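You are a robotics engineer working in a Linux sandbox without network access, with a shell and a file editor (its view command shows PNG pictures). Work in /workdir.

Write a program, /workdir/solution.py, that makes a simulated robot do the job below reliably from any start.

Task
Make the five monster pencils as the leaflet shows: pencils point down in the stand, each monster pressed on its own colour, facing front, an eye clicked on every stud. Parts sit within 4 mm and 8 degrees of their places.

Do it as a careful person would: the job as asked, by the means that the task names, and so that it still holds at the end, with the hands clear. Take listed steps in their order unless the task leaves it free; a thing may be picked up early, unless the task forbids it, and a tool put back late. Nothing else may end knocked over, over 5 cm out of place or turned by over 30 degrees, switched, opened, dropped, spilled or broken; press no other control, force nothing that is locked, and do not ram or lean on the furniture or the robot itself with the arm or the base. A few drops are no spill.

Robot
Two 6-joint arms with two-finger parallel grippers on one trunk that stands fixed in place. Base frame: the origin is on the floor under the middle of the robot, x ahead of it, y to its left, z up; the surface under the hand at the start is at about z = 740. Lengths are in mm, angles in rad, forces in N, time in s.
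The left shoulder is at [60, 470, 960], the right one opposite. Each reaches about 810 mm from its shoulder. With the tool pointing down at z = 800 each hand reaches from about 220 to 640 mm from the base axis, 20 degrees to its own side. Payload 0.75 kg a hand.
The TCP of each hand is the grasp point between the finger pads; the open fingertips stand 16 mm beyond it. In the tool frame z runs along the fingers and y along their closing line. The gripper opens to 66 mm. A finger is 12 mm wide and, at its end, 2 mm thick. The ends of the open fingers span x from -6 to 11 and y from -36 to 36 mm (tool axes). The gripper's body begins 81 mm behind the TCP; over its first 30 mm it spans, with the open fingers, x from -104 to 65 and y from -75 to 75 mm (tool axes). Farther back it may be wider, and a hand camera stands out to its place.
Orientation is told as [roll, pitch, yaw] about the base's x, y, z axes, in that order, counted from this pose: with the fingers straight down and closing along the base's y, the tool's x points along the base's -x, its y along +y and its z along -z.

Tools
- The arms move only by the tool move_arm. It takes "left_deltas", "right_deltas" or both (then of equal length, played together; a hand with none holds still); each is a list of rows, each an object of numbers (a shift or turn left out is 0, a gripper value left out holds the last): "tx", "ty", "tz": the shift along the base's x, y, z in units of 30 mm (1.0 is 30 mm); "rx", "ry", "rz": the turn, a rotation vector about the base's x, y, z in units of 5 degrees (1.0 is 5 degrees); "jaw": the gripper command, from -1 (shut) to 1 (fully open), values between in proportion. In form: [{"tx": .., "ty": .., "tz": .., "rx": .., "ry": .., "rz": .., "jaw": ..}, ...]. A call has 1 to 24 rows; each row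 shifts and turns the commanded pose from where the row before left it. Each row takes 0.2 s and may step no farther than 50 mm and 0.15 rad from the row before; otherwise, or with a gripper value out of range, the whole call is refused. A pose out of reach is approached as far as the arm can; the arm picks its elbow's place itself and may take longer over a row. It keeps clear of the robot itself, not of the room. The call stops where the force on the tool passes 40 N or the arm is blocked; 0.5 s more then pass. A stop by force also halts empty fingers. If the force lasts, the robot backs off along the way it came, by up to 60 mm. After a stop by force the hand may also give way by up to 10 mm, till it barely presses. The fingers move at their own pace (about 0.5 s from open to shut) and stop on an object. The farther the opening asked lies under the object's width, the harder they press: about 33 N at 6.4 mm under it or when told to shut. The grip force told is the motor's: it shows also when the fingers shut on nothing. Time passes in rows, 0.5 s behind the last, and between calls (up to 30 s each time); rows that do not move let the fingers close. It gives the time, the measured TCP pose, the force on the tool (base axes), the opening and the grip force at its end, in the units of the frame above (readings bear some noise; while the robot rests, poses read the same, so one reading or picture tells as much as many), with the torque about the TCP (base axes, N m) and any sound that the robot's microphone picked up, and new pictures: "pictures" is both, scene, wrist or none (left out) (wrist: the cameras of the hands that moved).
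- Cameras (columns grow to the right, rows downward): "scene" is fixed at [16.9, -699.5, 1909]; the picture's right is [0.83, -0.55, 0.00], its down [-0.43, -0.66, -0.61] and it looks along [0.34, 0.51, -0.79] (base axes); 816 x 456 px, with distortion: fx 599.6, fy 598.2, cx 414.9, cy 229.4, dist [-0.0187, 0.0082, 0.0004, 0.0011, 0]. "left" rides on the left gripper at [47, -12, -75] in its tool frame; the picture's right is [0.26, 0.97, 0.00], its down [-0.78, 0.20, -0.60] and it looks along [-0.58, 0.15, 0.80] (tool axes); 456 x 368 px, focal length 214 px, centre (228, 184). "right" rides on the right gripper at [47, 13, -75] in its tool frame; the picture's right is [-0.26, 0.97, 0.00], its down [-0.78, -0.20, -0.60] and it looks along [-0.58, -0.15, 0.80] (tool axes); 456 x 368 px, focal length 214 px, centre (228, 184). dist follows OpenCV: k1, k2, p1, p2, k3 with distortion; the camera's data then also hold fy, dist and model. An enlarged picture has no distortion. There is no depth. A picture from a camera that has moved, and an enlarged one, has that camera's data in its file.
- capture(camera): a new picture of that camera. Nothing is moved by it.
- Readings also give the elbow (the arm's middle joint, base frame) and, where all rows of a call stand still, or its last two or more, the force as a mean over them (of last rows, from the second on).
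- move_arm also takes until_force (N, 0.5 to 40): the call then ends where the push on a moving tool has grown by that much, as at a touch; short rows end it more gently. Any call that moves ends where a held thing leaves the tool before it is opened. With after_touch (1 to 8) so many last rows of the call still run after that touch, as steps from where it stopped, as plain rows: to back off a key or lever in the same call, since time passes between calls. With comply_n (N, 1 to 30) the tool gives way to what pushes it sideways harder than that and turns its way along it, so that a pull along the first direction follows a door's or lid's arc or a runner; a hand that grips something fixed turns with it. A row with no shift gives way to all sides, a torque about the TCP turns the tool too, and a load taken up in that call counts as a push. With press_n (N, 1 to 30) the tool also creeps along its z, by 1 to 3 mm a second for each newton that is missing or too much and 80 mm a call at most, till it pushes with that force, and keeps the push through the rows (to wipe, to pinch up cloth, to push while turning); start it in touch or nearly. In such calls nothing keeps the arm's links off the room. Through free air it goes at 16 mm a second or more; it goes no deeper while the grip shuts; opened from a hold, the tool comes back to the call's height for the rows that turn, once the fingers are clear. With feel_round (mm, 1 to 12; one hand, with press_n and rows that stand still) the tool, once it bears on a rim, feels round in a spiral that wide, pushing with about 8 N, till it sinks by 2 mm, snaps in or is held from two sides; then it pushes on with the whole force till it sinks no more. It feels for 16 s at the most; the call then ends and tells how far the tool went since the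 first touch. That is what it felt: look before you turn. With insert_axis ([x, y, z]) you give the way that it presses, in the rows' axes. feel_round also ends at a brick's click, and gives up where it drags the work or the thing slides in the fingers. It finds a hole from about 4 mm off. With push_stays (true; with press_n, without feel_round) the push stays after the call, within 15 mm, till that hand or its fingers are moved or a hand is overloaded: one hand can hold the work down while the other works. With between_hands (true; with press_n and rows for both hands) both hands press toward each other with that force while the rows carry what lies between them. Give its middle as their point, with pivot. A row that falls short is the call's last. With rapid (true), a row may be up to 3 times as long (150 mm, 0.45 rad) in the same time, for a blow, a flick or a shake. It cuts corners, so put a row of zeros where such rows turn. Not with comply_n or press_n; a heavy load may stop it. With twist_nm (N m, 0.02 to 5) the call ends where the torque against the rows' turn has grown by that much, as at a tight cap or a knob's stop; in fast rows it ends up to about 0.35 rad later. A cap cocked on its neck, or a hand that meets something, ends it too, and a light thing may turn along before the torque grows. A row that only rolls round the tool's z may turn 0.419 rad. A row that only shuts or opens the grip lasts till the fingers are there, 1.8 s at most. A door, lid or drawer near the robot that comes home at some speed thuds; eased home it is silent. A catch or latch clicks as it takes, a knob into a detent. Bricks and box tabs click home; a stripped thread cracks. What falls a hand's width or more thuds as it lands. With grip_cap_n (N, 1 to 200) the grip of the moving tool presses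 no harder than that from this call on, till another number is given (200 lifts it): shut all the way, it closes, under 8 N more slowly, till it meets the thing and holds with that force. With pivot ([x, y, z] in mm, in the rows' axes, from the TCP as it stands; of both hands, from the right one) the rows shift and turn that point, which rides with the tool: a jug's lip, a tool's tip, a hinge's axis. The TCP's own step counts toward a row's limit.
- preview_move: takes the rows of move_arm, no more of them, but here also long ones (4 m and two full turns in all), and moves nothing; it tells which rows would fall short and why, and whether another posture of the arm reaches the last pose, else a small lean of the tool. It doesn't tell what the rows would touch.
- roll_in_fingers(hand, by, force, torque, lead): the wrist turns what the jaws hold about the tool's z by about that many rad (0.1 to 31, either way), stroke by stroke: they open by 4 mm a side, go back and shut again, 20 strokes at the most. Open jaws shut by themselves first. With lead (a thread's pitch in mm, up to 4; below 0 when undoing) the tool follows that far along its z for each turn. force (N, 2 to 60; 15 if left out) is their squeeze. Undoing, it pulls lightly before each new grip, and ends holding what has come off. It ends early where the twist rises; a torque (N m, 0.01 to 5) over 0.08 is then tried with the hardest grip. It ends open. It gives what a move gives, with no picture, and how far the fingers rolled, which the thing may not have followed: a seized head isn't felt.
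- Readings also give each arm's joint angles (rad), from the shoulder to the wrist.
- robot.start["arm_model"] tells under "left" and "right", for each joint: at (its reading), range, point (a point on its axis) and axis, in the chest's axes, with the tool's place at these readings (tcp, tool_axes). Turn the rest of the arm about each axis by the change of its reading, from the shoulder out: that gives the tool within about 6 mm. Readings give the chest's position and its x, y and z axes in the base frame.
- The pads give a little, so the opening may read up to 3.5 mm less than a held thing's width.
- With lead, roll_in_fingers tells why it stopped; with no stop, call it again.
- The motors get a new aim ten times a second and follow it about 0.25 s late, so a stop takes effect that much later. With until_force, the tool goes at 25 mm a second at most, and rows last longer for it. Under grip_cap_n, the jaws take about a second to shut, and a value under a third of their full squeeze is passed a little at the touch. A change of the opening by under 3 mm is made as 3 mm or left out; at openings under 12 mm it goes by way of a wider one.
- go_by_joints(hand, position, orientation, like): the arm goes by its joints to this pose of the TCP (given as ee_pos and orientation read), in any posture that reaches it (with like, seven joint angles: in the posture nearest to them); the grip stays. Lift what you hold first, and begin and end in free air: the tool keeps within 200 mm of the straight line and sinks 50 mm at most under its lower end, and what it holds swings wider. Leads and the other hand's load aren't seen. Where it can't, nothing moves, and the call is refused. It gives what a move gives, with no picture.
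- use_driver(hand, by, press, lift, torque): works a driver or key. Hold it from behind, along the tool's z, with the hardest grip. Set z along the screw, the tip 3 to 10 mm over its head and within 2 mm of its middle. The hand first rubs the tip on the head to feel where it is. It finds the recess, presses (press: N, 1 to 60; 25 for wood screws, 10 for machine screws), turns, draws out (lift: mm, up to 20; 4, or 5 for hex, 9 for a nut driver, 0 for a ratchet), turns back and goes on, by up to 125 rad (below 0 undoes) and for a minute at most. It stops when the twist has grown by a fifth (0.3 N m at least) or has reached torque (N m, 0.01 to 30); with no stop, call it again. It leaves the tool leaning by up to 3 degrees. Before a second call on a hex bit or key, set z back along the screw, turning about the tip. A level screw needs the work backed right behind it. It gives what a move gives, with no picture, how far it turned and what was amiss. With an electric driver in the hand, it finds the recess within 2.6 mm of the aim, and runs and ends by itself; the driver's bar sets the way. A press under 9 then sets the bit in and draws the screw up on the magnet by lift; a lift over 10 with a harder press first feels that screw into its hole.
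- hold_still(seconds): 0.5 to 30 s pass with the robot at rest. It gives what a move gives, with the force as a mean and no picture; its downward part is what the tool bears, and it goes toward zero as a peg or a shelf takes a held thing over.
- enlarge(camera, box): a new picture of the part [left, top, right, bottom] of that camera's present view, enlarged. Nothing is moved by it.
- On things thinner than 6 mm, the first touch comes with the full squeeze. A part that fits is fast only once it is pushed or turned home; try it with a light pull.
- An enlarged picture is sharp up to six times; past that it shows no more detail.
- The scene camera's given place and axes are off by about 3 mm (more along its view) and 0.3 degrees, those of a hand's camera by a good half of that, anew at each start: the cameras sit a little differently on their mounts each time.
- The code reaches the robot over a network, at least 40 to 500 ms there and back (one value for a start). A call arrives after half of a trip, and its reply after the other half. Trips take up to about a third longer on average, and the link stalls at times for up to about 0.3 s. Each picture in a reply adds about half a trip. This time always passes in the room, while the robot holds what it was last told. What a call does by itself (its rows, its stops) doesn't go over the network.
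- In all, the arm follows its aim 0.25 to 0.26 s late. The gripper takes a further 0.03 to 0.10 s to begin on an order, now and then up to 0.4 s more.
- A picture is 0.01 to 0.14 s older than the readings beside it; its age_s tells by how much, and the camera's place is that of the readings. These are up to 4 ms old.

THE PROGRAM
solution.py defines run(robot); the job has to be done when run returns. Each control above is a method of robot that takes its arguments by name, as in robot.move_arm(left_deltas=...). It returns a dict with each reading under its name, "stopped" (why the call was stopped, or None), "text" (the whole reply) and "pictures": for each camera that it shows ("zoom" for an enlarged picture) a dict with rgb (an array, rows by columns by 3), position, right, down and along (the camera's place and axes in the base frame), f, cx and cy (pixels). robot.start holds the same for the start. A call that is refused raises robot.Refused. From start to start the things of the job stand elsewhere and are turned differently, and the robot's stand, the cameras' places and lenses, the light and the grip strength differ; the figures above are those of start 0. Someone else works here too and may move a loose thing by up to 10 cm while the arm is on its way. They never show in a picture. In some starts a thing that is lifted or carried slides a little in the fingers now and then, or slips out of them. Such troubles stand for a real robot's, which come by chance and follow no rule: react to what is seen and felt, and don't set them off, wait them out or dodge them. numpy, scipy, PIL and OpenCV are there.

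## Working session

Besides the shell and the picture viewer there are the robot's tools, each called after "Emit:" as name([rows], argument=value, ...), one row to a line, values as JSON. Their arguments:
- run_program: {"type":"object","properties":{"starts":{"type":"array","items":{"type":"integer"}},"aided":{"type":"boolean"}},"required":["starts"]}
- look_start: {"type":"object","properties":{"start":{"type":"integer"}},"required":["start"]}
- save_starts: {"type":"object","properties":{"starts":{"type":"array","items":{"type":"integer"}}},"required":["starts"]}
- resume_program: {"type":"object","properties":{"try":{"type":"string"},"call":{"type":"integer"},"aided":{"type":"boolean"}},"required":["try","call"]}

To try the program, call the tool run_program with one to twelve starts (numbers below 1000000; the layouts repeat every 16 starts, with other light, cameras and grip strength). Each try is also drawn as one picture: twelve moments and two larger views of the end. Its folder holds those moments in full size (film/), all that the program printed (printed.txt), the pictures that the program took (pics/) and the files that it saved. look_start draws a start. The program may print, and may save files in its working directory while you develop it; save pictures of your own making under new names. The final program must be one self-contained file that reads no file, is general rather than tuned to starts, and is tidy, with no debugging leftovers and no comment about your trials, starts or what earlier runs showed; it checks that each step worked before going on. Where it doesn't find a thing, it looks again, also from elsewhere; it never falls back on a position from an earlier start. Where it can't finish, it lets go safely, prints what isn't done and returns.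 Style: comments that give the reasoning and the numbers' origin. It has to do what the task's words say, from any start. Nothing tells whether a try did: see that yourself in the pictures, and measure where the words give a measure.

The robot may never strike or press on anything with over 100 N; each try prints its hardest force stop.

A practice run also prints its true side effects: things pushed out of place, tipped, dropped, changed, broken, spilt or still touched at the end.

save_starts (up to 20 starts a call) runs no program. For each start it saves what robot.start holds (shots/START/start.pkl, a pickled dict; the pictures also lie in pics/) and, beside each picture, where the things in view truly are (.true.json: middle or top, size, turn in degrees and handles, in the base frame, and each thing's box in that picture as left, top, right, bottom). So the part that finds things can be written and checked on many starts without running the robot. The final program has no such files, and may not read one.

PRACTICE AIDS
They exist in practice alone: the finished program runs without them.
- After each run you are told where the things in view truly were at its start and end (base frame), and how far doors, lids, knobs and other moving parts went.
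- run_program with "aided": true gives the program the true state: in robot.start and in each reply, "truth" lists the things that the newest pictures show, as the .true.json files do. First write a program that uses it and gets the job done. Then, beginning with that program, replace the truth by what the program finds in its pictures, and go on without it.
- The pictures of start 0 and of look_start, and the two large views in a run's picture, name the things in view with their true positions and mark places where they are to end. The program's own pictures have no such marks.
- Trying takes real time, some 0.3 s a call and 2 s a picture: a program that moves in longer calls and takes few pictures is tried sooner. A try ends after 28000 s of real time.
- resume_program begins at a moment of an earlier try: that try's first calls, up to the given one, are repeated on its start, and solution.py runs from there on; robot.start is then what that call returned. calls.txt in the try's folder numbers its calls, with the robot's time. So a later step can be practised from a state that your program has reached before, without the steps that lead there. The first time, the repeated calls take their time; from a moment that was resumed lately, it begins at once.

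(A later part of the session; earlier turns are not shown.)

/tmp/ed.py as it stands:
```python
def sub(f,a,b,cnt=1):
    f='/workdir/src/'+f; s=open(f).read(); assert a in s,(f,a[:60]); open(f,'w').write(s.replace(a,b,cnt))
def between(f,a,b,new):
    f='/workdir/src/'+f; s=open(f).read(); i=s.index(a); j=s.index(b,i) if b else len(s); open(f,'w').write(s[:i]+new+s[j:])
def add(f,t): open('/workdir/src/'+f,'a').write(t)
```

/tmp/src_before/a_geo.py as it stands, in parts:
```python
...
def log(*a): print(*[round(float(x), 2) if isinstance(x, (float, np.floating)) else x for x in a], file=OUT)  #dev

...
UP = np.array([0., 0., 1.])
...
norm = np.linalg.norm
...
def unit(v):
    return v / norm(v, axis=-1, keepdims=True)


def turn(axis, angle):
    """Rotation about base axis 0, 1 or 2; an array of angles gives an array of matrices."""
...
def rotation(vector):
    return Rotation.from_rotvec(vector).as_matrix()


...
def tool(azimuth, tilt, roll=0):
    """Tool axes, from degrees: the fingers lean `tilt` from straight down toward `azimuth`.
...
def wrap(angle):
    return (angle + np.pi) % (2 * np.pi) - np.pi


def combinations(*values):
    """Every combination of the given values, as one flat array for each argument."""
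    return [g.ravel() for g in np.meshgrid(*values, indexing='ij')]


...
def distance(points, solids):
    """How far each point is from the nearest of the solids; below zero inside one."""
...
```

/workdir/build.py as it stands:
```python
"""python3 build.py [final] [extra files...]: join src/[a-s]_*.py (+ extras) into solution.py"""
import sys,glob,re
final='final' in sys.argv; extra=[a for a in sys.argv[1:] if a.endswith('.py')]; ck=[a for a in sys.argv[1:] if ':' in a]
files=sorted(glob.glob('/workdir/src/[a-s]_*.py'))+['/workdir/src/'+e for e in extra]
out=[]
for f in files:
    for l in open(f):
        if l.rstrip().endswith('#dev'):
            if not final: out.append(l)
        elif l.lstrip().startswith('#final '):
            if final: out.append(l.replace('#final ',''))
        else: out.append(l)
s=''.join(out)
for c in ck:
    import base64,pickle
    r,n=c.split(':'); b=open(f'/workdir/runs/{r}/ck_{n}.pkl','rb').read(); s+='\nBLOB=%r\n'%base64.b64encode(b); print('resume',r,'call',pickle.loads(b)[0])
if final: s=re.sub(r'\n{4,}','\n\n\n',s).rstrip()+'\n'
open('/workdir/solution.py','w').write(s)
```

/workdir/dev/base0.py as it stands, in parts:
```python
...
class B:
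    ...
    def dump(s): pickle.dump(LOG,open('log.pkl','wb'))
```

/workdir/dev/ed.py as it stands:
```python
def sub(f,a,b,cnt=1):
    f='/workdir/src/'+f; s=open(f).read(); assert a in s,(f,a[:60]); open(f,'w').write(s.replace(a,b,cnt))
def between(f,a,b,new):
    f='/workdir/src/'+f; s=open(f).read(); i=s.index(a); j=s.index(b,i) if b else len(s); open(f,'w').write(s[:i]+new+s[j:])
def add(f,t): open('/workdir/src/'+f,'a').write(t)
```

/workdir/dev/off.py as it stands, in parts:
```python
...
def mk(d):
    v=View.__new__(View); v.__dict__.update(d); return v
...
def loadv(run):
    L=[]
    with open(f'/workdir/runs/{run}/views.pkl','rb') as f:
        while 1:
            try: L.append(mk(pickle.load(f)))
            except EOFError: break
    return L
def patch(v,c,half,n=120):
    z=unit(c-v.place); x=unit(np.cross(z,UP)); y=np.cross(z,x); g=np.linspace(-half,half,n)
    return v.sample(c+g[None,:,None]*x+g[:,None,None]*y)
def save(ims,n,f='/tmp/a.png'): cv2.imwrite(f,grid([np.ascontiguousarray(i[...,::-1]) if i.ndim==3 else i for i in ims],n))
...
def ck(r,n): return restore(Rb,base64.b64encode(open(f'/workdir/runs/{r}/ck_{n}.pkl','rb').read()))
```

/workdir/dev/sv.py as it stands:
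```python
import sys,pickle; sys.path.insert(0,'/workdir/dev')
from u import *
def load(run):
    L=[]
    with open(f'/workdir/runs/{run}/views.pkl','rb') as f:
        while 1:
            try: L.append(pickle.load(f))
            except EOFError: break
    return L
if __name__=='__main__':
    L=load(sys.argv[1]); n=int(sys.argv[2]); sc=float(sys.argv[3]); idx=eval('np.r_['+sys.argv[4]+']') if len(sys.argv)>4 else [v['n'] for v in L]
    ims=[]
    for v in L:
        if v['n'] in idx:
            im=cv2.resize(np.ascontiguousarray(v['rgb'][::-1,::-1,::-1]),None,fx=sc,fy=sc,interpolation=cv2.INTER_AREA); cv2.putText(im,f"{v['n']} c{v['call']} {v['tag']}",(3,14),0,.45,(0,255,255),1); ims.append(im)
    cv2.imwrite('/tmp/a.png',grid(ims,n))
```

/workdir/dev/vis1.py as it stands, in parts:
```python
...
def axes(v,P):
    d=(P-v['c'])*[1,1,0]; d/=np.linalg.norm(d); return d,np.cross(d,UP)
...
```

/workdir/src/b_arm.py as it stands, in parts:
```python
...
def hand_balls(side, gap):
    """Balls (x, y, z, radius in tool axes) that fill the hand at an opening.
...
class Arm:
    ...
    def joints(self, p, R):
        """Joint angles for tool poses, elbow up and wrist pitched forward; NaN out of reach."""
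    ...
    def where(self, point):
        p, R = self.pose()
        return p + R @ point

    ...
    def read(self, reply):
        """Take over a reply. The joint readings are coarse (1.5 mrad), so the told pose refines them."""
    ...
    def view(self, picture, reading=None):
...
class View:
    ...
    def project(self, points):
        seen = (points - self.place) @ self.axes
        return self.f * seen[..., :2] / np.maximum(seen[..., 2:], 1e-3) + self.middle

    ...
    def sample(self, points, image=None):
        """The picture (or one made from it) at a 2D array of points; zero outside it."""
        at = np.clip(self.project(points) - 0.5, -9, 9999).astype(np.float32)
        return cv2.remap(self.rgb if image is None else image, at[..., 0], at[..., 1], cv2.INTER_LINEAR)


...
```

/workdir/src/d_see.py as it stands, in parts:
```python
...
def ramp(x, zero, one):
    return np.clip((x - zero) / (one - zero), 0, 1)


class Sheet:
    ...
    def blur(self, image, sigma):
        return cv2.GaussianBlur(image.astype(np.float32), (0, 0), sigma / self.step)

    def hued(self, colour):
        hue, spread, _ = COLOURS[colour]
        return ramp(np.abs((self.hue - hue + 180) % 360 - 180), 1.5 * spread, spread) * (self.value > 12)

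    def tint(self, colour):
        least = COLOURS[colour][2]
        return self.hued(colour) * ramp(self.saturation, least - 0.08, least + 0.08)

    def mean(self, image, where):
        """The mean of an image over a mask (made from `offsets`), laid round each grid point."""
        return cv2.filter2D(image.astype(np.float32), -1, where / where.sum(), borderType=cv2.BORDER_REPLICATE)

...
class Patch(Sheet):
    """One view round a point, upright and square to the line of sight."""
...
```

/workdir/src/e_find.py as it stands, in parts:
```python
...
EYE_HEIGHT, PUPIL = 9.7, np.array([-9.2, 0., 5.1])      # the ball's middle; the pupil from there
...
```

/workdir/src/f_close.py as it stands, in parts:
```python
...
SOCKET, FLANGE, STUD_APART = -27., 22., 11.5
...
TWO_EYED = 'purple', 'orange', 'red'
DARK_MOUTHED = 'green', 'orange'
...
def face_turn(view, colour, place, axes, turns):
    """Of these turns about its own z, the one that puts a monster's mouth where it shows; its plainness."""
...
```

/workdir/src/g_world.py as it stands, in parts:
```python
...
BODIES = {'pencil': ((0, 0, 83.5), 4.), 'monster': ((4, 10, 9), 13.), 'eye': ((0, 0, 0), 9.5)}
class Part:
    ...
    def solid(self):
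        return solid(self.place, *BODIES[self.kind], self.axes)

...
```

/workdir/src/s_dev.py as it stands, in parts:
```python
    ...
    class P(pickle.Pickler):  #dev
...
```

View /tmp/a.png

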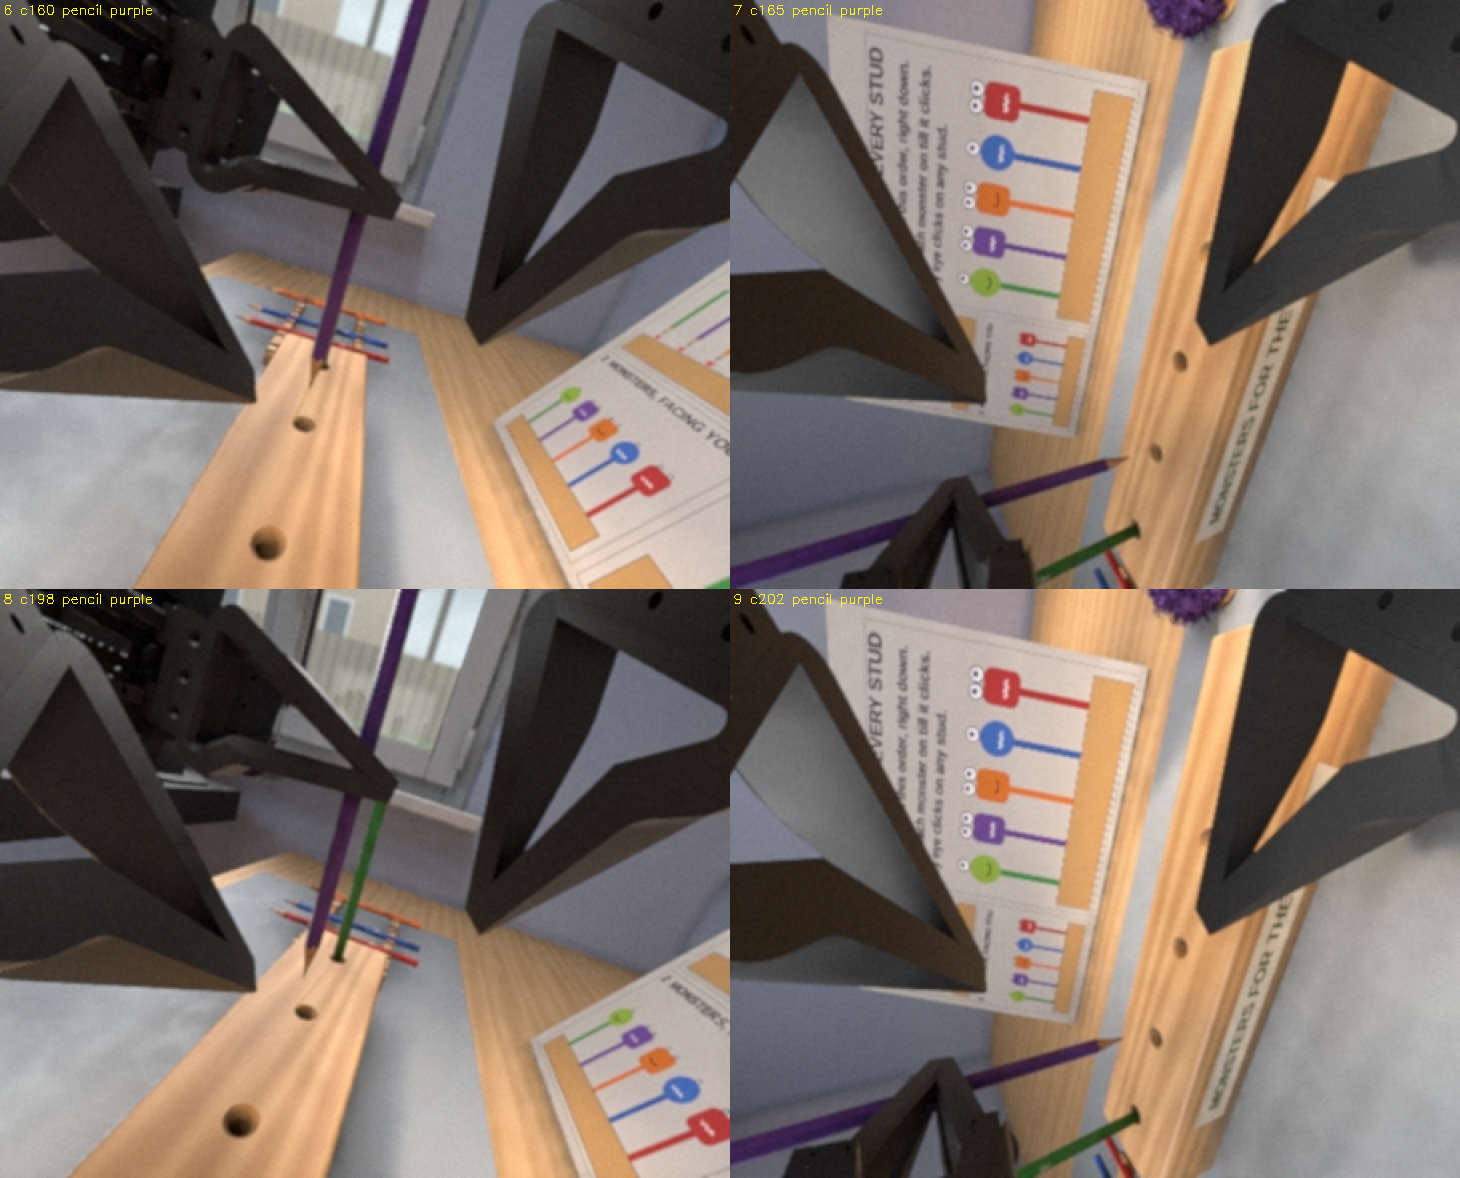

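```bash
cd /workdir && python3 dev/sv.py 031_start68 5 0.66 '45,46,47,48,51,105,106,107,108,117,207,219,225,226,148'; cp /tmp/a.png /tmp/b.png; cat > /tmp/t.py <<'EOF'
exec(open('/workdir/dev/off.py').read())
rig=ck('031_start68','1421')
for r in ('031_start68','031_start71'):
  L=loadv(r)
  for v in L:
    if 'eye' in v.tag or 'monster' in v.tag:
        for a,((p,R),gap) in zip(rig.arms,v.hands):
            if gap<50 and norm(v.project(p)-[228,184])<150 and p[2]>930 and norm(v.place-p)<120: print(r[-2:],v.n,v.tag,a.name,a.joints(p,R).round(2).tolist())
ims=[]
for r in ('031_start64','031_start75','031_start71'):
  L=[v for v in loadv(r) if v.tag in('monster green','front green','monster orange','front orange')]
  print([(v.n,round(np.degrees(v.axes[2,2]))) for v in L])
EOF
python3 /tmp/t.py
```

```text
68 29 monster green left [0.17, 0.01, 1.89, 0.63, 1.09, -1.46]
68 40 monster purple left [0.4, 0.01, 1.87, 0.51, 0.87, -1.0]
68 50 monster orange right [0.94, 0.86, 0.79, 0.73, 0.62, -0.83]
68 51 monster orange right [0.94, 0.86, 0.79, 0.73, 0.62, -0.83]
68 53 monster orange right [0.95, 0.86, 0.79, 0.72, 0.61, -0.82]
68 54 monster orange right [0.95, 0.86, 0.79, 0.72, 0.61, -0.82]
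68 63 monster orange left [0.44, 0.4, 1.34, 0.62, 1.5, -1.78]
68 98 monster blue right [0.84, 0.74, 0.85, 0.64, 1.01, -0.94]
68 117 monster red right [0.78, 0.52, 1.14, 0.55, 1.01, -0.93]
68 132 eye green left [0.48, 0.05, 1.69, 0.01, 1.2, 0.11]
68 133 eye green left [0.47, 0.08, 1.76, 0.03, 1.15, 0.08]
68 136 eye green left [0.48, 0.05, 1.69, 0.02, 1.18, 0.1]
68 137 eye green left [0.48, 0.09, 1.75, 0.02, 1.15, 0.1]
68 145 eye green left [0.43, 0.09, 1.64, 0.06, 1.21, 0.41]
68 146 eye green left [0.46, 0.09, 1.76, 0.05, 1.14, 0.43]
68 157 eye purple left [0.57, 0.29, 1.36, 0.22, 1.49, -1.9]
68 158 eye purple left [0.53, 0.39, 1.34, 0.23, 1.49, -1.98]
68 166 eye purple left [0.7, 0.08, 1.69, -0.15, 1.04, -1.09]
68 167 eye purple left [0.66, 0.12, 1.75, -0.14, 1.01, -1.14]
68 176 eye orange left [0.65, 0.49, 1.06, 0.22, 1.66, -1.88]
68 177 eye orange left [0.63, 0.53, 1.09, 0.21, 1.63, -1.93]
68 180 eye orange left [0.64, 0.5, 1.04, 0.22, 1.68, -1.89]
68 181 eye orange left [0.63, 0.5, 1.15, 0.21, 1.6, -1.94]
68 189 eye orange left [0.57, 0.52, 1.03, 0.33, 1.74, -1.94]
68 190 eye orange left [0.58, 0.58, 1.05, 0.31, 1.71, -1.97]
68 204 eye orange left [0.75, 0.14, 1.6, -0.25, 1.15, 2.3]
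68 205 eye orange left [0.78, 0.24, 1.58, -0.27, 1.12, 2.36]
68 206 eye orange left [0.8, 0.18, 1.53, -0.25, 1.24, 2.32]
68 215 eye blue right [1.08, 0.76, 0.64, -0.26, 1.17, 0.5]
68 216 eye blue right [1.07, 0.91, 0.47, -0.28, 1.2, 0.49]
71 29 monster green right [1.0, 0.8, 0.84, 0.25, 0.62, -0.3]
71 40 monster purple right [0.92, 0.72, 0.83, 0.29, 0.94, -0.45]
71 51 monster orange right [0.77, 0.59, 1.07, 0.59, 1.05, -1.0]
71 62 monster blue right [0.7, 0.46, 1.23, 0.52, 1.12, -1.04]
71 78 monster red right [0.59, 0.31, 1.45, 0.58, 1.09, -1.18]
71 93 eye green left [0.82, 0.65, 0.83, -0.29, 1.87, 0.59]
71 94 eye green left [0.85, 0.64, 0.97, -0.3, 1.82, 0.66]
71 97 eye green left [0.81, 0.66, 0.81, -0.28, 1.87, 0.58]
71 98 eye green left [0.84, 0.65, 0.96, -0.29, 1.82, 0.65]
[(26, -51), (27, -43), (28, -19), (29, -20), (30, -20), (31, -20), (32, -52), (33, -43), (34, -40), (35, -43), (36, -39), (37, -43), (38, -51), (39, -43)]
[(21, -53), (22, -28), (23, -25), (24, -25), (25, -25), (26, -25), (27, -54), (28, -44), (29, -51), (30, -44), (31, -51), (32, -43), (33, -51), (34, -38)]
[(21, -51), (22, -43), (23, -1), (24, -2), (25, -3), (26, -2), (27, -2), (28, -3), (29, -3), (43, -51), (44, -43), (45, -13), (46, -13), (47, -14), (48, -14), (49, -13), (50, -13), (51, -13)]
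```

View /tmp/b.png

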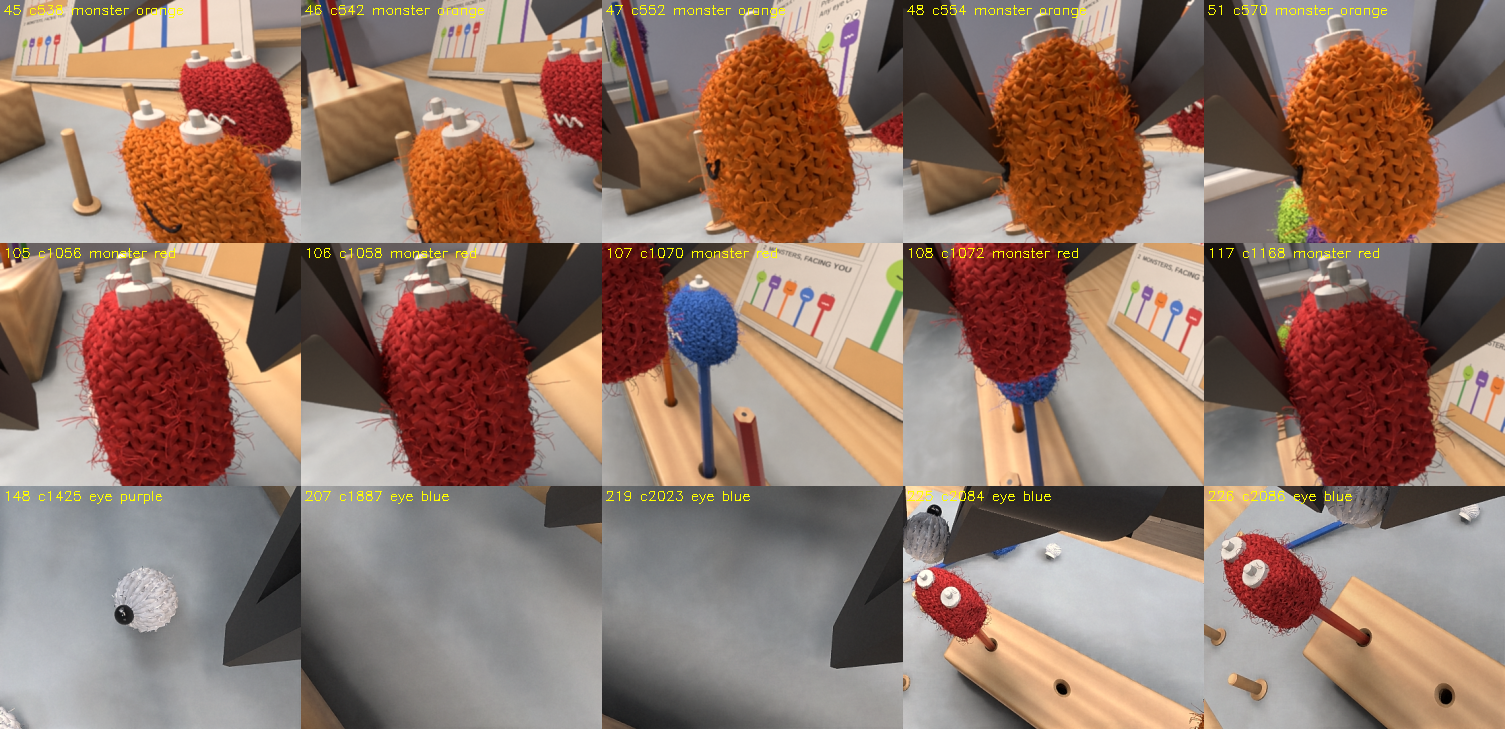

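```bash
cd /workdir && cat > /tmp/t.py <<'EOF'
exec(open('/workdir/dev/off.py').read())
import re,ast
# collect all front views with logged result
def cases():
  for r in ('031_start64','031_start75','031_start71','031_start68'):
    L=loadv(r); lines=[l for l in open(f'/workdir/runs/{r}/o.txt') if l.startswith('   monster [')]
    for l in lines:
        place=np.array(l.split('[')[1].split(']')[0].split(),float); truth=ast.literal_eval(l[l.rindex('(['):]); lean=np.radians(np.array(l.split('lean [')[1].split(']')[0].split(),float))
        c=[v for v in L if v.tag.split()[0] in('monster','front') and not hasattr(v,'used') and norm(v.project(place-5*UP)-[228,184])<60 and 0.25<-unit(place-v.place)[2]<0.66 and norm(v.place-place)>125 and abs(v.f/norm(v.place-place)-3.1)<.9]
        if not c: print('none',l[:40]); continue
        v=c[0]; v.used=1
        yield r,v,v.tag.split()[1],place,rotation(np.cross(UP,np.r_[lean,1])),truth[1]
C=list(cases()); pickle.dump([(r,v.__dict__,*x) for r,v,*x in C],open('/tmp/faces.pkl','wb'))
ims=[]
for r,v,c,p,ax,t in C:
    a,s=face_turn(v,c,p,ax,np.radians(np.arange(-180,180,2))); print(r[-2:],v.n,c,round(np.degrees(a)-t,1),round(s,2),end=' | ')
    if c in DARK_MOUTHED: ims.append(patch(v,p,30,185))
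save(ims,8)
EOF
python3 /tmp/t.py
```

```text
none    monster [416.5 159.2 927.8] 0.6 pair 
none    monster [432.5 -44.8 927.6] 4.26 pair
none    monster [436.3 -46.2 927.5] 0.28 pair
none    monster [ 432.4 -104.3  927.2] 4.26 p
none    monster [ 423.9 -102.9  927.2] 1.78 p
none    monster [427.9 300.4 930.8] 2.01 pair
none    monster [421.5 156.6 921. ] 26.77 pai
none    monster [412.5 159.6 927.2] 17.86 pai
none    monster [412.9 158.6 929.6] 10.61 pai
none    monster [420.8 160.7 929.2] -3.41 pai
none    monster [421.7 160.9 930.1] 8.28 pair
none    monster [415.8  22.7 929.7] 4.19 pair
64 27 green -6.2 0.05 | 64 33 green -3.2 0.01 | 64 35 green 1.7 0.02 | 64 37 green -2.0 0.01 | 64 39 green -5.9 0.01 | 75 22 green -1.6 0.05 | 75 28 green 0.5 0.01 | 75 30 green 1.4 0.02 | 75 32 green -2.4 0.01 | 75 34 green 0.9 0.01 | 71 22 green 2.3 0.08 | 71 33 purple 0.6 0.48 | 71 38 purple 59.0 0.01 | 71 44 orange 0.6 0.06 | 71 78 red 84.8 0.0 | 71 55 blue -1.4 0.45 | 71 71 red 1.3 0.37 | 68 22 green 1.5 0.11 | 68 33 purple -0.4 0.46 | 68 38 purple -27.9 0.0 | 68 44 orange 4.0 0.1 | 68 56 orange -0.6 0.15 | 68 61 orange -84.0 0.0 | 68 91 blue -1.1 0.45 | 68 108 red 37.9 0.0 | 68 102 red 1.0 0.38 | 68 110 red 8.1 0.29 | 68 115 red 98.0 0.03 | 
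```

View /tmp/a.png

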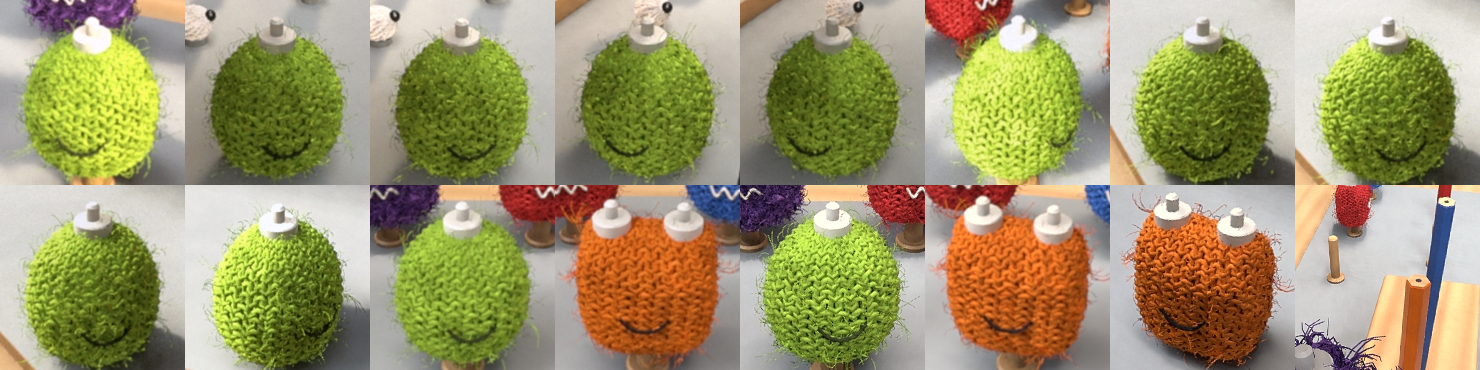

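```bash
cd /workdir && cat > /tmp/t.py <<'EOF'
exec(open('/workdir/dev/off.py').read())
import re,ast,glob
def cases():
  for r in sorted(x.split('/')[-2] for x in glob.glob('/workdir/runs/0[23][0-9]_start*/views.pkl')):
    try: lines=[l for l in open(f'/workdir/runs/{r}/o.txt') if l.startswith('   monster [') and 'lean [' in l]
    except FileNotFoundError: continue
    if not lines: continue
    L=loadv(r); i=1
    for l in lines:
        place=np.array(l.split('[')[1].split(']')[0].split(),float); truth=ast.literal_eval(l[l.rindex('(['):]); lean=np.radians(np.array(l.split('lean [')[1].split(']')[0].split(),float))
        el=lambda v:np.degrees(np.arcsin(-unit(place-v.place)[2]))
        c=[k for k in range(i,len(L)) if norm(L[k].project(place-5*UP)-[228,184])<90 and 15<el(L[k])<42 and el(L[k-1])>50 and norm(L[k-1].project(place+22*UP)-[228,184])<90 and L[k].tag==L[k-1].tag]
        if not c: print('none',l[:40]); continue
        v=L[c[0]]; i=c[0]+1
        yield r,v,v.tag.split()[1],place,rotation(np.cross(UP,np.r_[lean,1])),truth[1]
C=list(cases()); pickle.dump([(r,v.__dict__,*x) for r,v,*x in C],open('/tmp/faces.pkl','wb'))
ims=[]
for r,v,c,p,ax,t in C:
    a,s=face_turn(v,c,p,ax,np.radians(np.arange(-180,180,2))); print(r[-2:],v.n,c,round(np.degrees(a)-t,1),round(s,2),end=' | ')
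    if c in DARK_MOUTHED:
        y,z=np.meshgrid(np.arange(-16,16.1,.2),np.arange(2,-22,-.2)); depth,bulge=(16.5,0.004) if c in TWO_EYED else (18.5,0.02)
        ims.append(v.sample(p+np.stack([bulge*y*y-depth,-y,z],-1)@(ax@turn(2,np.radians(t))).T))
save(ims,8)
EOF
python3 /tmp/t.py
```

```text
none    monster [421.7 160.9 930.1] 8.28 pair
64 27 green -6.2 0.05 | 64 33 green -3.2 0.01 | 64 35 green 1.7 0.02 | 64 37 green -2.0 0.01 | 64 39 green -5.9 0.01 | 68 22 green 1.5 0.11 | 68 31 green 1.1 0.11 | 68 33 purple -0.4 0.46 | 68 42 purple 0.3 0.35 | 68 44 orange 4.0 0.1 | 68 56 orange -0.6 0.15 | 68 65 orange -0.7 0.15 | 68 72 orange -8.6 0.03 | 68 79 orange -10.2 0.07 | 68 84 orange 21.5 0.0 | 68 89 orange 7.9 0.16 | 68 91 blue -1.1 0.45 | 68 100 blue 0.2 0.35 | 68 102 red 1.0 0.38 | 68 110 red 8.1 0.29 | 68 119 red 0.3 0.31 | 68 124 red 1.1 0.36 | 71 22 green 2.3 0.08 | 71 31 green 0.7 0.05 | 71 33 purple 0.6 0.48 | 71 42 purple -1.9 0.45 | 71 44 orange 0.6 0.06 | 71 53 orange 1.7 0.06 | 71 55 blue -1.4 0.45 | 71 64 blue 0.1 0.42 | 71 69 blue 0.4 0.41 | 71 71 red 1.3 0.37 | 71 80 red 1.4 0.43 | 71 85 red 0.7 0.41 | 75 22 green -1.6 0.05 | 75 28 green 0.5 0.01 | 75 30 green 1.4 0.02 | 75 32 green -2.4 0.01 | 75 34 green 0.9 0.01 | 
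```

View /tmp/a.png

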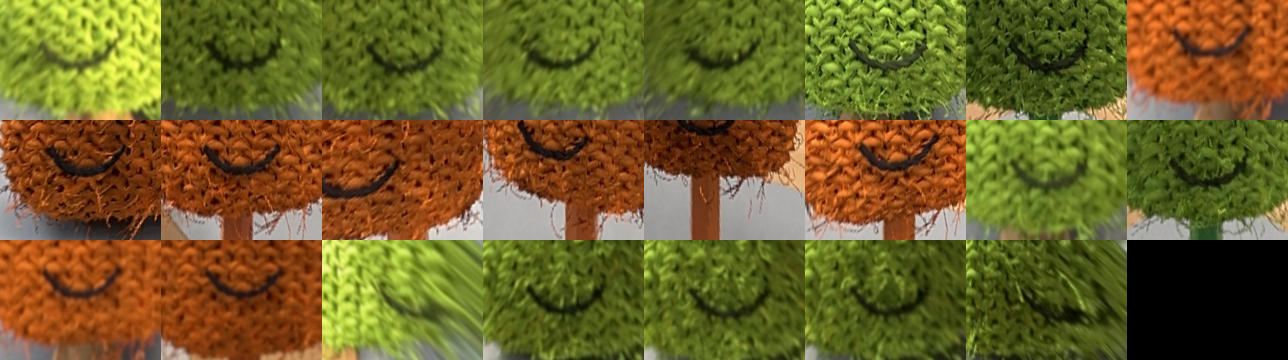

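```bash
cd /workdir && cat > /tmp/e.py <<'EOF'
exec(open('/workdir/dev/ed.py').read())
between('f_close.py','def face_turn',None,'''def face_turn(view, colour, place, axes, turns):
    """Of these turns about its own z, the one that puts a monster's mouth where it shows; its plainness."""
    patch = Patch(view, place, 34)
    depth, bulge = (16.5, 0.004) if colour in TWO_EYED else (18.5, 0.02)
    y, z = np.meshgrid(np.arange(-13.5, 14, 0.5), np.arange(-6.5, 7, 0.5))
    if colour in DARK_MOUTHED:      # a smile of black thread, 15 wide, with less colour than the yarn round it
        chroma = patch.value * patch.saturation
        thread = ramp(patch.blur(chroma, 0.3) / (patch.blur(chroma, 2.5) + 3), 0.85, 0.35)
        mouth, rest = (np.abs(y) < 7.5) & (np.abs(z + 2 - 0.075 * y * y) < 0.7), 1
    else:                           # a white zigzag
        yarn = np.median(patch.value[(patch.tint(colour) > 0.5) | (norm(patch.at, axis=2) < 3)])
        thread = patch.blur(ramp(patch.saturation, 0.42, 0.22) * ramp(patch.value, 0.6 * yarn, 0.9 * yarn), 0.5)
        mouth, rest = (np.abs(y) < 8.5) & (np.abs(z) < 3), 2
    body, found = patch.blur(patch.hued(colour), 1), [(0., 0.)]
    for angle, height in itertools.product(turns, np.arange(-15, -5, 0.5)):
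        turned = axes @ turn(2, angle)
        if turned[:, 0] @ patch.sight > 0.55:
            sight = place + np.stack([bulge * y * y - depth, y, z + height], -1) @ turned.T - view.place
            on_patch = view.place + sight * ((place - view.place) @ patch.sight / (sight @ patch.sight))[..., None]
            at = ((on_patch - place) @ patch.directions.T / patch.step + len(thread) // 2).astype(np.float32)
            seen, around = (cv2.remap(image, at, None, cv2.INTER_LINEAR) for image in (thread, body))
            found.append(((seen[mouth].mean() - rest * seen[~mouth].mean()) * around[~mouth].mean(), angle))
    scores, angles = np.array(found).T
    off = wrap(angles - angles[scores.argmax()])
    weight = np.maximum(scores - 0.8 * scores.max(), 0) * (np.abs(off) < 0.3) + 1e-12
    return angles[scores.argmax()] + weight @ off / weight.sum(), scores.max()


''')
EOF
python3 /tmp/e.py; python3 build.py; cat > /tmp/t.py <<'EOF'
exec(open('/workdir/dev/off.py').read())
C=[(r,mk(d),*x) for r,d,*x in pickle.load(open('/tmp/faces.pkl','rb'))]
t0=time.time()
for r,v,c,p,ax,t in C:
    T=np.radians(np.arange(-180,180,2)); a,s=face_turn(v,c,p,ax,T); s2=face_turn(v,c,p,ax,T[np.abs(wrap(T-a))>.6])[1]; print(r[-2:],v.n,c,round(np.degrees(a)-t,1),round(s,2),round(s2,2),end=' | ')
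print(time.time()-t0)
EOF
python3 /tmp/t.py
```

```text
64 27 green -3.0 0.53 0.03 | 64 33 green 1.0 0.62 0.05 | 64 35 green 1.2 0.52 0.05 | 64 37 green -2.6 0.52 0.04 | 64 39 green -2.6 0.56 0.03 | 68 22 green 1.3 0.65 0.08 | 68 31 green 1.4 0.77 0.08 | 68 33 purple 0.1 0.46 0.1 | 68 42 purple 0.7 0.35 0.07 | 68 44 orange 3.2 0.72 0.07 | 68 56 orange 5.0 0.74 0.07 | 68 65 orange -0.1 0.83 0.1 | 68 72 orange -20.7 0.18 0.07 | 68 79 orange -21.6 0.4 0.01 | 68 84 orange 21.5 0.39 0.36 | 68 89 orange 9.1 0.76 0.09 | 68 91 blue -0.7 0.46 0.04 | 68 100 blue 0.4 0.36 0.06 | 68 102 red 1.4 0.38 0.07 | 68 110 red 7.9 0.31 0.0 | 68 119 red 0.5 0.32 0.05 | 68 124 red 1.3 0.38 0.08 | 71 22 green 2.0 0.57 0.06 | 71 31 green 0.4 0.67 0.08 | 71 33 purple 1.0 0.48 0.12 | 71 42 purple -1.2 0.46 0.11 | 71 44 orange 0.9 0.69 0.11 | 71 53 orange 1.7 0.7 0.09 | 71 55 blue -1.0 0.45 0.04 | 71 64 blue 0.6 0.44 0.07 | 71 69 blue 0.8 0.43 0.07 | 71 71 red 1.6 0.39 0.02 | 71 80 red 1.7 0.44 0.08 | 71 85 red 1.0 0.41 0.08 | 75 22 green -1.4 0.11 0.0 | 75 28 green 1.5 0.64 0.08 | 75 30 green 3.4 0.57 0.07 | 75 32 green 2.9 0.58 0.05 | 75 34 green 4.0 0.32 0.06 | 10.178187131881714
```

```bash
cd /workdir && cat > /tmp/t.py <<'EOF'
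exec(open('/workdir/dev/off.py').read())
def inhand(v,arm,at,half):
    # tool-fixed patch
    R=v.axes@arm.mount[1].T; p=v.place-R@arm.mount[0]; s=unit(at-arm.mount[0]); y=unit(np.cross(s,[1,0,0])); x=np.cross(y,s)
    g=np.arange(-half,half+.01,half/80); return v.sample(p+(at+g[None,:,None]*y+g[:,None,None]*x)@R.T)
def detail(im,a,b):
    s=np.log(im.mean(2).astype(np.float32)+15); d=cv2.GaussianBlur(s,(0,0),a)-cv2.GaussianBlur(s,(0,0),b); return d/(np.sqrt(cv2.GaussianBlur(d*d,(0,0),8))+.005)
for r in ('031_start68','031_start71'):
    rig=ck(r,'1421' if '68' in r else sorted(int(f[3:-4]) for f in os.listdir('/workdir/runs/'+r) if f.startswith('ck_'))[-1]); ref=None
    for v in loadv(r):
        kind=v.tag.split()[0]
        if kind not in('eye','monster'): continue
        for arm,((p,R),gap) in zip(rig.arms,v.hands):
            at=np.array([2.5,0,12.5 if kind=='eye' else 6]); half=14 if kind=='eye' else 24
            if norm(R.T@(v.place-p)-[47,0,-75])<25 and norm(v.project(p+R@at)-[228,184])<110 and (gap<61):
                im=inhand(v,arm,at,half); opened=gap>55 or 24<gap<27.5
                if opened: ref=None; pre=im; continue
                out=[]
                for a,b in ((.8,3),(1.2,5)):
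                    base=pre if ref is None else ref
                    m=cv2.matchTemplate(detail(im,a,b),detail(base,a,b)[44:117,44:117],cv2.TM_CCOEFF_NORMED); _,s,_,l=cv2.minMaxLoc(m); out+=[round(s,2),(np.array(l)-44)*half/80]
                print(r[-2:],v.n,v.tag,'pre' if ref is None else '   ',*out)
                if ref is None: ref=im
EOF
python3 /tmp/t.py
```

```text
68 26 monster green pre 0.9 [-1.5  0. ] 0.91 [-1.5  0. ]
68 29 monster green     0.77 [-1.2  0. ] 0.82 [-1.2  0. ]
68 37 monster purple pre 0.63 [-0.6 -0.3] 0.7 [-0.6 -0.3]
68 40 monster purple     0.61 [-0.3  0.3] 0.7 [-0.3  0.3]
68 48 monster orange pre 0.63 [ 5.7 -0.3] 0.7 [ 5.7 -0.3]
68 50 monster orange     0.77 [0. 0.] 0.8 [0. 0.]
68 51 monster orange     0.85 [0. 0.] 0.86 [0. 0.]
68 53 monster orange     0.73 [0.3 0. ] 0.77 [0. 0.]
68 54 monster orange     0.79 [0.3 0. ] 0.83 [0. 0.]
68 60 monster orange pre 0.77 [-0.6 -0.9] 0.83 [-0.6 -0.9]
68 63 monster orange     0.89 [0. 0.] 0.9 [0. 0.]
68 95 monster blue pre 0.87 [0. 0.] 0.89 [0. 0.]
68 98 monster blue     0.93 [0. 0.] 0.93 [0. 0.]
68 106 monster red pre 0.87 [0.3 0.6] 0.89 [0.3 0.6]
68 114 monster red pre 0.78 [0.9 0.6] 0.82 [0.9 0.6]
68 117 monster red     0.78 [0. 0.] 0.78 [0. 0.]
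68 129 eye green pre 0.78 [ 1.2 -0.7] 0.86 [ 1.2 -0.7]
68 132 eye green     0.71 [0. 0.] 0.77 [0.2 0. ]
68 133 eye green     0.5 [2.8 3. ] 0.55 [2.8 3. ]
68 136 eye green     0.48 [2.8 3. ] 0.55 [2.8 3. ]
68 137 eye green     0.47 [2.6 3. ] 0.55 [2.6 3. ]
68 142 eye green pre 0.57 [-1.4 -0.2] 0.62 [-1.4 -0.2]
68 145 eye green     0.47 [0. 0.] 0.58 [0. 0.]
68 146 eye green     0.42 [ 0.  -0.2] 0.52 [ 0.2 -0.2]
68 154 eye purple pre 0.46 [-1.4 -1.2] 0.46 [-1.4 -1.2]
68 157 eye purple     0.46 [0. 0.] 0.49 [0. 0.]
68 158 eye purple     0.46 [0. 0.] 0.53 [0.2 0. ]
68 163 eye purple pre 0.63 [-1.1 -0.5] 0.7 [-1.1 -0.5]
68 166 eye purple     0.52 [0. 0.] 0.55 [0. 0.]
68 167 eye purple     0.53 [0. 0.] 0.56 [0. 0.]
68 173 eye orange pre 0.52 [-1.2 -0.3] 0.57 [-1.2 -0.3]
68 176 eye orange     0.15 [-7.   1.6] 0.21 [-7.   1.8]
68 177 eye orange     0.17 [-7.2  0.9] 0.24 [-7.   1.9]
68 180 eye orange     0.19 [-3.1 -6. ] 0.28 [-3.3 -6.1]
68 181 eye orange     0.18 [-3.1 -6.1] 0.23 [-3.1 -6.3]
68 186 eye orange pre 0.57 [-1.4 -0.9] 0.64 [-1.4 -0.9]
68 189 eye orange     0.36 [ 0.2 -0.2] 0.4 [ 0.2 -0.2]
68 190 eye orange     0.35 [ 0.2 -0.2] 0.41 [ 0.2 -0.2]
68 196 eye orange pre 0.53 [0.  0.7] 0.5 [0.  0.7]
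68 201 eye orange pre 0.57 [0.2 0. ] 0.58 [0.2 0. ]
68 204 eye orange     0.52 [0. 0.] 0.47 [0. 0.]
68 205 eye orange     0.41 [0. 0.] 0.41 [ 0.2 -0.2]
68 212 eye blue pre 0.73 [0. 0.] 0.77 [0. 0.]
68 215 eye blue     0.57 [0. 0.] 0.6 [0. 0.]
68 216 eye blue     0.55 [0. 0.] 0.6 [0.2 0. ]
68 224 eye blue pre 0.51 [-1.8 -1.2] 0.57 [-1.8 -1.2]
71 26 monster green pre 0.84 [0.6 0.6] 0.88 [0.6 0.6]
71 29 monster green     0.85 [0. 0.] 0.85 [0. 0.]
71 37 monster purple pre 0.73 [ 0.3 -0.3] 0.78 [ 0.3 -0.3]
71 40 monster purple     0.7 [ 0.  -0.3] 0.75 [ 0.  -0.3]
71 48 monster orange pre 0.9 [0.9 0.3] 0.91 [0.9 0.3]
71 51 monster orange     0.88 [0. 0.] 0.88 [0. 0.]
71 59 monster blue pre 0.9 [0. 0.] 0.91 [0. 0.]
71 62 monster blue     0.87 [0. 0.] 0.87 [0. 0.]
71 75 monster red pre 0.88 [0.6 0. ] 0.91 [0.6 0. ]
71 78 monster red     0.88 [0. 0.] 0.89 [0. 0.]
71 90 eye green pre 0.28 [-2.8 -1.4] 0.34 [-2.8 -1.4]
71 93 eye green     0.36 [0. 0.] 0.47 [0. 0.]
71 94 eye green     0.41 [0. 0.] 0.51 [0. 0.]
71 97 eye green     0.34 [0.5 0. ] 0.42 [0.7 0.2]
71 98 eye green     0.43 [0.5 0. ] 0.53 [0.5 0. ]
```

```bash
cd /workdir && cat > /tmp/t.py <<'EOF'
exec(open('/workdir/dev/off.py').read())
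# second eye at origin, neighbour at y=+23, monster below
mon=solid(np.array([0,11.5,-EYE_HEIGHT-FLANGE]),*BODIES['monster']); nb=solid(np.array([0,23.,0]),radius=9.5); nbp=solid(np.array([0,23.,0])+PUPIL,radius=3)
az,tilt,roll,ox=combinations(np.arange(-180,180,10.),np.arange(0,61,6.),np.arange(-105,106,15.),(-3.5,0,3.5))
R=tool(az,tilt,roll); pup=np.abs(R[:,:,1]@PUPIL)
res=[]
for gap in (24,):
  b=hand_balls(1,gap)[:48]
  for d in (11,12.5):
    at=np.c_[2.5+ox,0*ox,0*ox+d]; P=np.einsum('nij,nkj->nki',R,b[None,:,:3]-at[:,None]); room=(distance(P,[nb,nbp,mon])-b[:,3]).min(1); mat=(P[...,2]+9.7-b[:,3]).min(1)
    slant=np.degrees(np.arcsin(R[:,2,1]))
    for o in (0,3.5):
      for smax in (1,8,14,21):
        for pm in (5.8,6.6,7.2):
          ok=(np.abs(ox)==o)&(np.abs(slant)<=smax)&(pup<pm)&(mat>1.5)
          i=np.argmax(np.where(ok,room,-9)); print('d',d,'off',o,'slant<',smax,'pup<',pm,'room %.1f mat %.1f'%(room[i],mat[i]),'az',az[i],'tilt',tilt[i],'roll',roll[i],'n>1.5',(ok&(room>1.5)).sum())
EOF
python3 /tmp/t.py
```

```text
d 11 off 0 slant< 1 pup< 5.8 room -2.7 mat 4.4 az -140.0 tilt 0.0 roll 30.0 n>1.5 0
d 11 off 0 slant< 1 pup< 6.6 room -2.7 mat 4.4 az -140.0 tilt 0.0 roll 30.0 n>1.5 0
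d 11 off 0 slant< 1 pup< 7.2 room -1.8 mat 2.2 az 50.0 tilt 18.0 roll 0.0 n>1.5 0
d 11 off 0 slant< 8 pup< 5.8 room -2.4 mat 2.9 az 80.0 tilt 6.0 roll 90.0 n>1.5 0
d 11 off 0 slant< 8 pup< 6.6 room -1.6 mat 1.7 az 100.0 tilt 12.0 roll -30.0 n>1.5 0
d 11 off 0 slant< 8 pup< 7.2 room -0.5 mat 2.8 az 50.0 tilt 6.0 roll 105.0 n>1.5 0
d 11 off 0 slant< 14 pup< 5.8 room -1.9 mat 1.6 az 100.0 tilt 12.0 roll -90.0 n>1.5 0
d 11 off 0 slant< 14 pup< 6.6 room -1.5 mat 1.6 az 40.0 tilt 12.0 roll 90.0 n>1.5 0
d 11 off 0 slant< 14 pup< 7.2 room 1.0 mat 1.6 az 30.0 tilt 12.0 roll 90.0 n>1.5 0
d 11 off 0 slant< 21 pup< 5.8 room -1.9 mat 1.6 az 100.0 tilt 12.0 roll -90.0 n>1.5 0
d 11 off 0 slant< 21 pup< 6.6 room -1.5 mat 1.6 az 40.0 tilt 12.0 roll 90.0 n>1.5 0
d 11 off 0 slant< 21 pup< 7.2 room 1.0 mat 1.6 az 30.0 tilt 12.0 roll 90.0 n>1.5 0
d 11 off 3.5 slant< 1 pup< 5.8 room -2.1 mat 2.8 az 30.0 tilt 60.0 roll 0.0 n>1.5 0
d 11 off 3.5 slant< 1 pup< 6.6 room -0.1 mat 4.4 az -120.0 tilt 0.0 roll 15.0 n>1.5 0
d 11 off 3.5 slant< 1 pup< 7.2 room 1.3 mat 2.2 az 50.0 tilt 12.0 roll 0.0 n>1.5 0
d 11 off 3.5 slant< 8 pup< 5.8 room -0.8 mat 2.9 az 50.0 tilt 6.0 roll 90.0 n>1.5 0
d 11 off 3.5 slant< 8 pup< 6.6 room 1.6 mat 2.9 az 40.0 tilt 6.0 roll 90.0 n>1.5 1
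d 11 off 3.5 slant< 8 pup< 7.2 room 2.9 mat 2.7 az 50.0 tilt 6.0 roll 105.0 n>1.5 12
d 11 off 3.5 slant< 14 pup< 5.8 room -0.1 mat 1.8 az 0.0 tilt 12.0 roll 45.0 n>1.5 0
d 11 off 3.5 slant< 14 pup< 6.6 room 1.9 mat 1.6 az 40.0 tilt 12.0 roll 90.0 n>1.5 3
d 11 off 3.5 slant< 14 pup< 7.2 room 4.4 mat 1.6 az 30.0 tilt 12.0 roll 90.0 n>1.5 21
d 11 off 3.5 slant< 21 pup< 5.8 room -0.1 mat 1.8 az 0.0 tilt 12.0 roll 45.0 n>1.5 0
d 11 off 3.5 slant< 21 pup< 6.6 room 1.9 mat 1.6 az 40.0 tilt 12.0 roll 90.0 n>1.5 3
d 11 off 3.5 slant< 21 pup< 7.2 room 4.4 mat 1.6 az 30.0 tilt 12.0 roll 90.0 n>1.5 21
d 12.5 off 0 slant< 1 pup< 5.8 room -2.2 mat 1.9 az 10.0 tilt 36.0 roll 0.0 n>1.5 0
d 12.5 off 0 slant< 1 pup< 6.6 room -2.2 mat 1.9 az 10.0 tilt 36.0 roll 0.0 n>1.5 0
d 12.5 off 0 slant< 1 pup< 7.2 room -0.6 mat 1.9 az 50.0 tilt 36.0 roll 0.0 n>1.5 0
d 12.5 off 0 slant< 8 pup< 5.8 room -1.8 mat 3.1 az 40.0 tilt 12.0 roll 30.0 n>1.5 0
d 12.5 off 0 slant< 8 pup< 6.6 room -1.2 mat 3.1 az 100.0 tilt 12.0 roll -30.0 n>1.5 0
d 12.5 off 0 slant< 8 pup< 7.2 room 0.4 mat 1.7 az 110.0 tilt 24.0 roll -15.0 n>1.5 0
d 12.5 off 0 slant< 14 pup< 5.8 room -1.5 mat 2.7 az 70.0 tilt 12.0 roll 60.0 n>1.5 0
d 12.5 off 0 slant< 14 pup< 6.6 room 0.3 mat 2.7 az 50.0 tilt 12.0 roll 105.0 n>1.5 0
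d 12.5 off 0 slant< 14 pup< 7.2 room 2.9 mat 2.7 az 40.0 tilt 12.0 roll 105.0 n>1.5 7
d 12.5 off 0 slant< 21 pup< 5.8 room -0.7 mat 1.7 az 40.0 tilt 18.0 roll 90.0 n>1.5 0
d 12.5 off 0 slant< 21 pup< 6.6 room 1.7 mat 1.7 az 30.0 tilt 18.0 roll 90.0 n>1.5 2
d 12.5 off 0 slant< 21 pup< 7.2 room 4.3 mat 1.7 az 20.0 tilt 18.0 roll 90.0 n>1.5 19
d 12.5 off 3.5 slant< 1 pup< 5.8 room -1.0 mat 3.5 az 30.0 tilt 60.0 roll 0.0 n>1.5 0
d 12.5 off 3.5 slant< 1 pup< 6.6 room 0.8 mat 3.5 az 140.0 tilt 60.0 roll 0.0 n>1.5 0
d 12.5 off 3.5 slant< 1 pup< 7.2 room 2.2 mat 3.5 az 50.0 tilt 60.0 roll 0.0 n>1.5 22
d 12.5 off 3.5 slant< 8 pup< 5.8 room -0.1 mat 2.5 az 110.0 tilt 12.0 roll -30.0 n>1.5 0
d 12.5 off 3.5 slant< 8 pup< 6.6 room 2.2 mat 2.5 az 100.0 tilt 12.0 roll -30.0 n>1.5 4
d 12.5 off 3.5 slant< 8 pup< 7.2 room 3.3 mat 1.6 az 110.0 tilt 18.0 roll -15.0 n>1.5 41
d 12.5 off 3.5 slant< 14 pup< 5.8 room 1.4 mat 2.5 az 60.0 tilt 12.0 roll 105.0 n>1.5 0
d 12.5 off 3.5 slant< 14 pup< 6.6 room 3.7 mat 2.5 az 50.0 tilt 12.0 roll 105.0 n>1.5 16
d 12.5 off 3.5 slant< 14 pup< 7.2 room 6.0 mat 2.5 az 40.0 tilt 12.0 roll 105.0 n>1.5 75
d 12.5 off 3.5 slant< 21 pup< 5.8 room 3.5 mat 1.5 az 20.0 tilt 18.0 roll 75.0 n>1.5 5
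d 12.5 off 3.5 slant< 21 pup< 6.6 room 4.4 mat 1.7 az 30.0 tilt 18.0 roll -90.0 n>1.5 30
d 12.5 off 3.5 slant< 21 pup< 7.2 room 6.0 mat 2.5 az 40.0 tilt 12.0 roll 105.0 n>1.5 115
```

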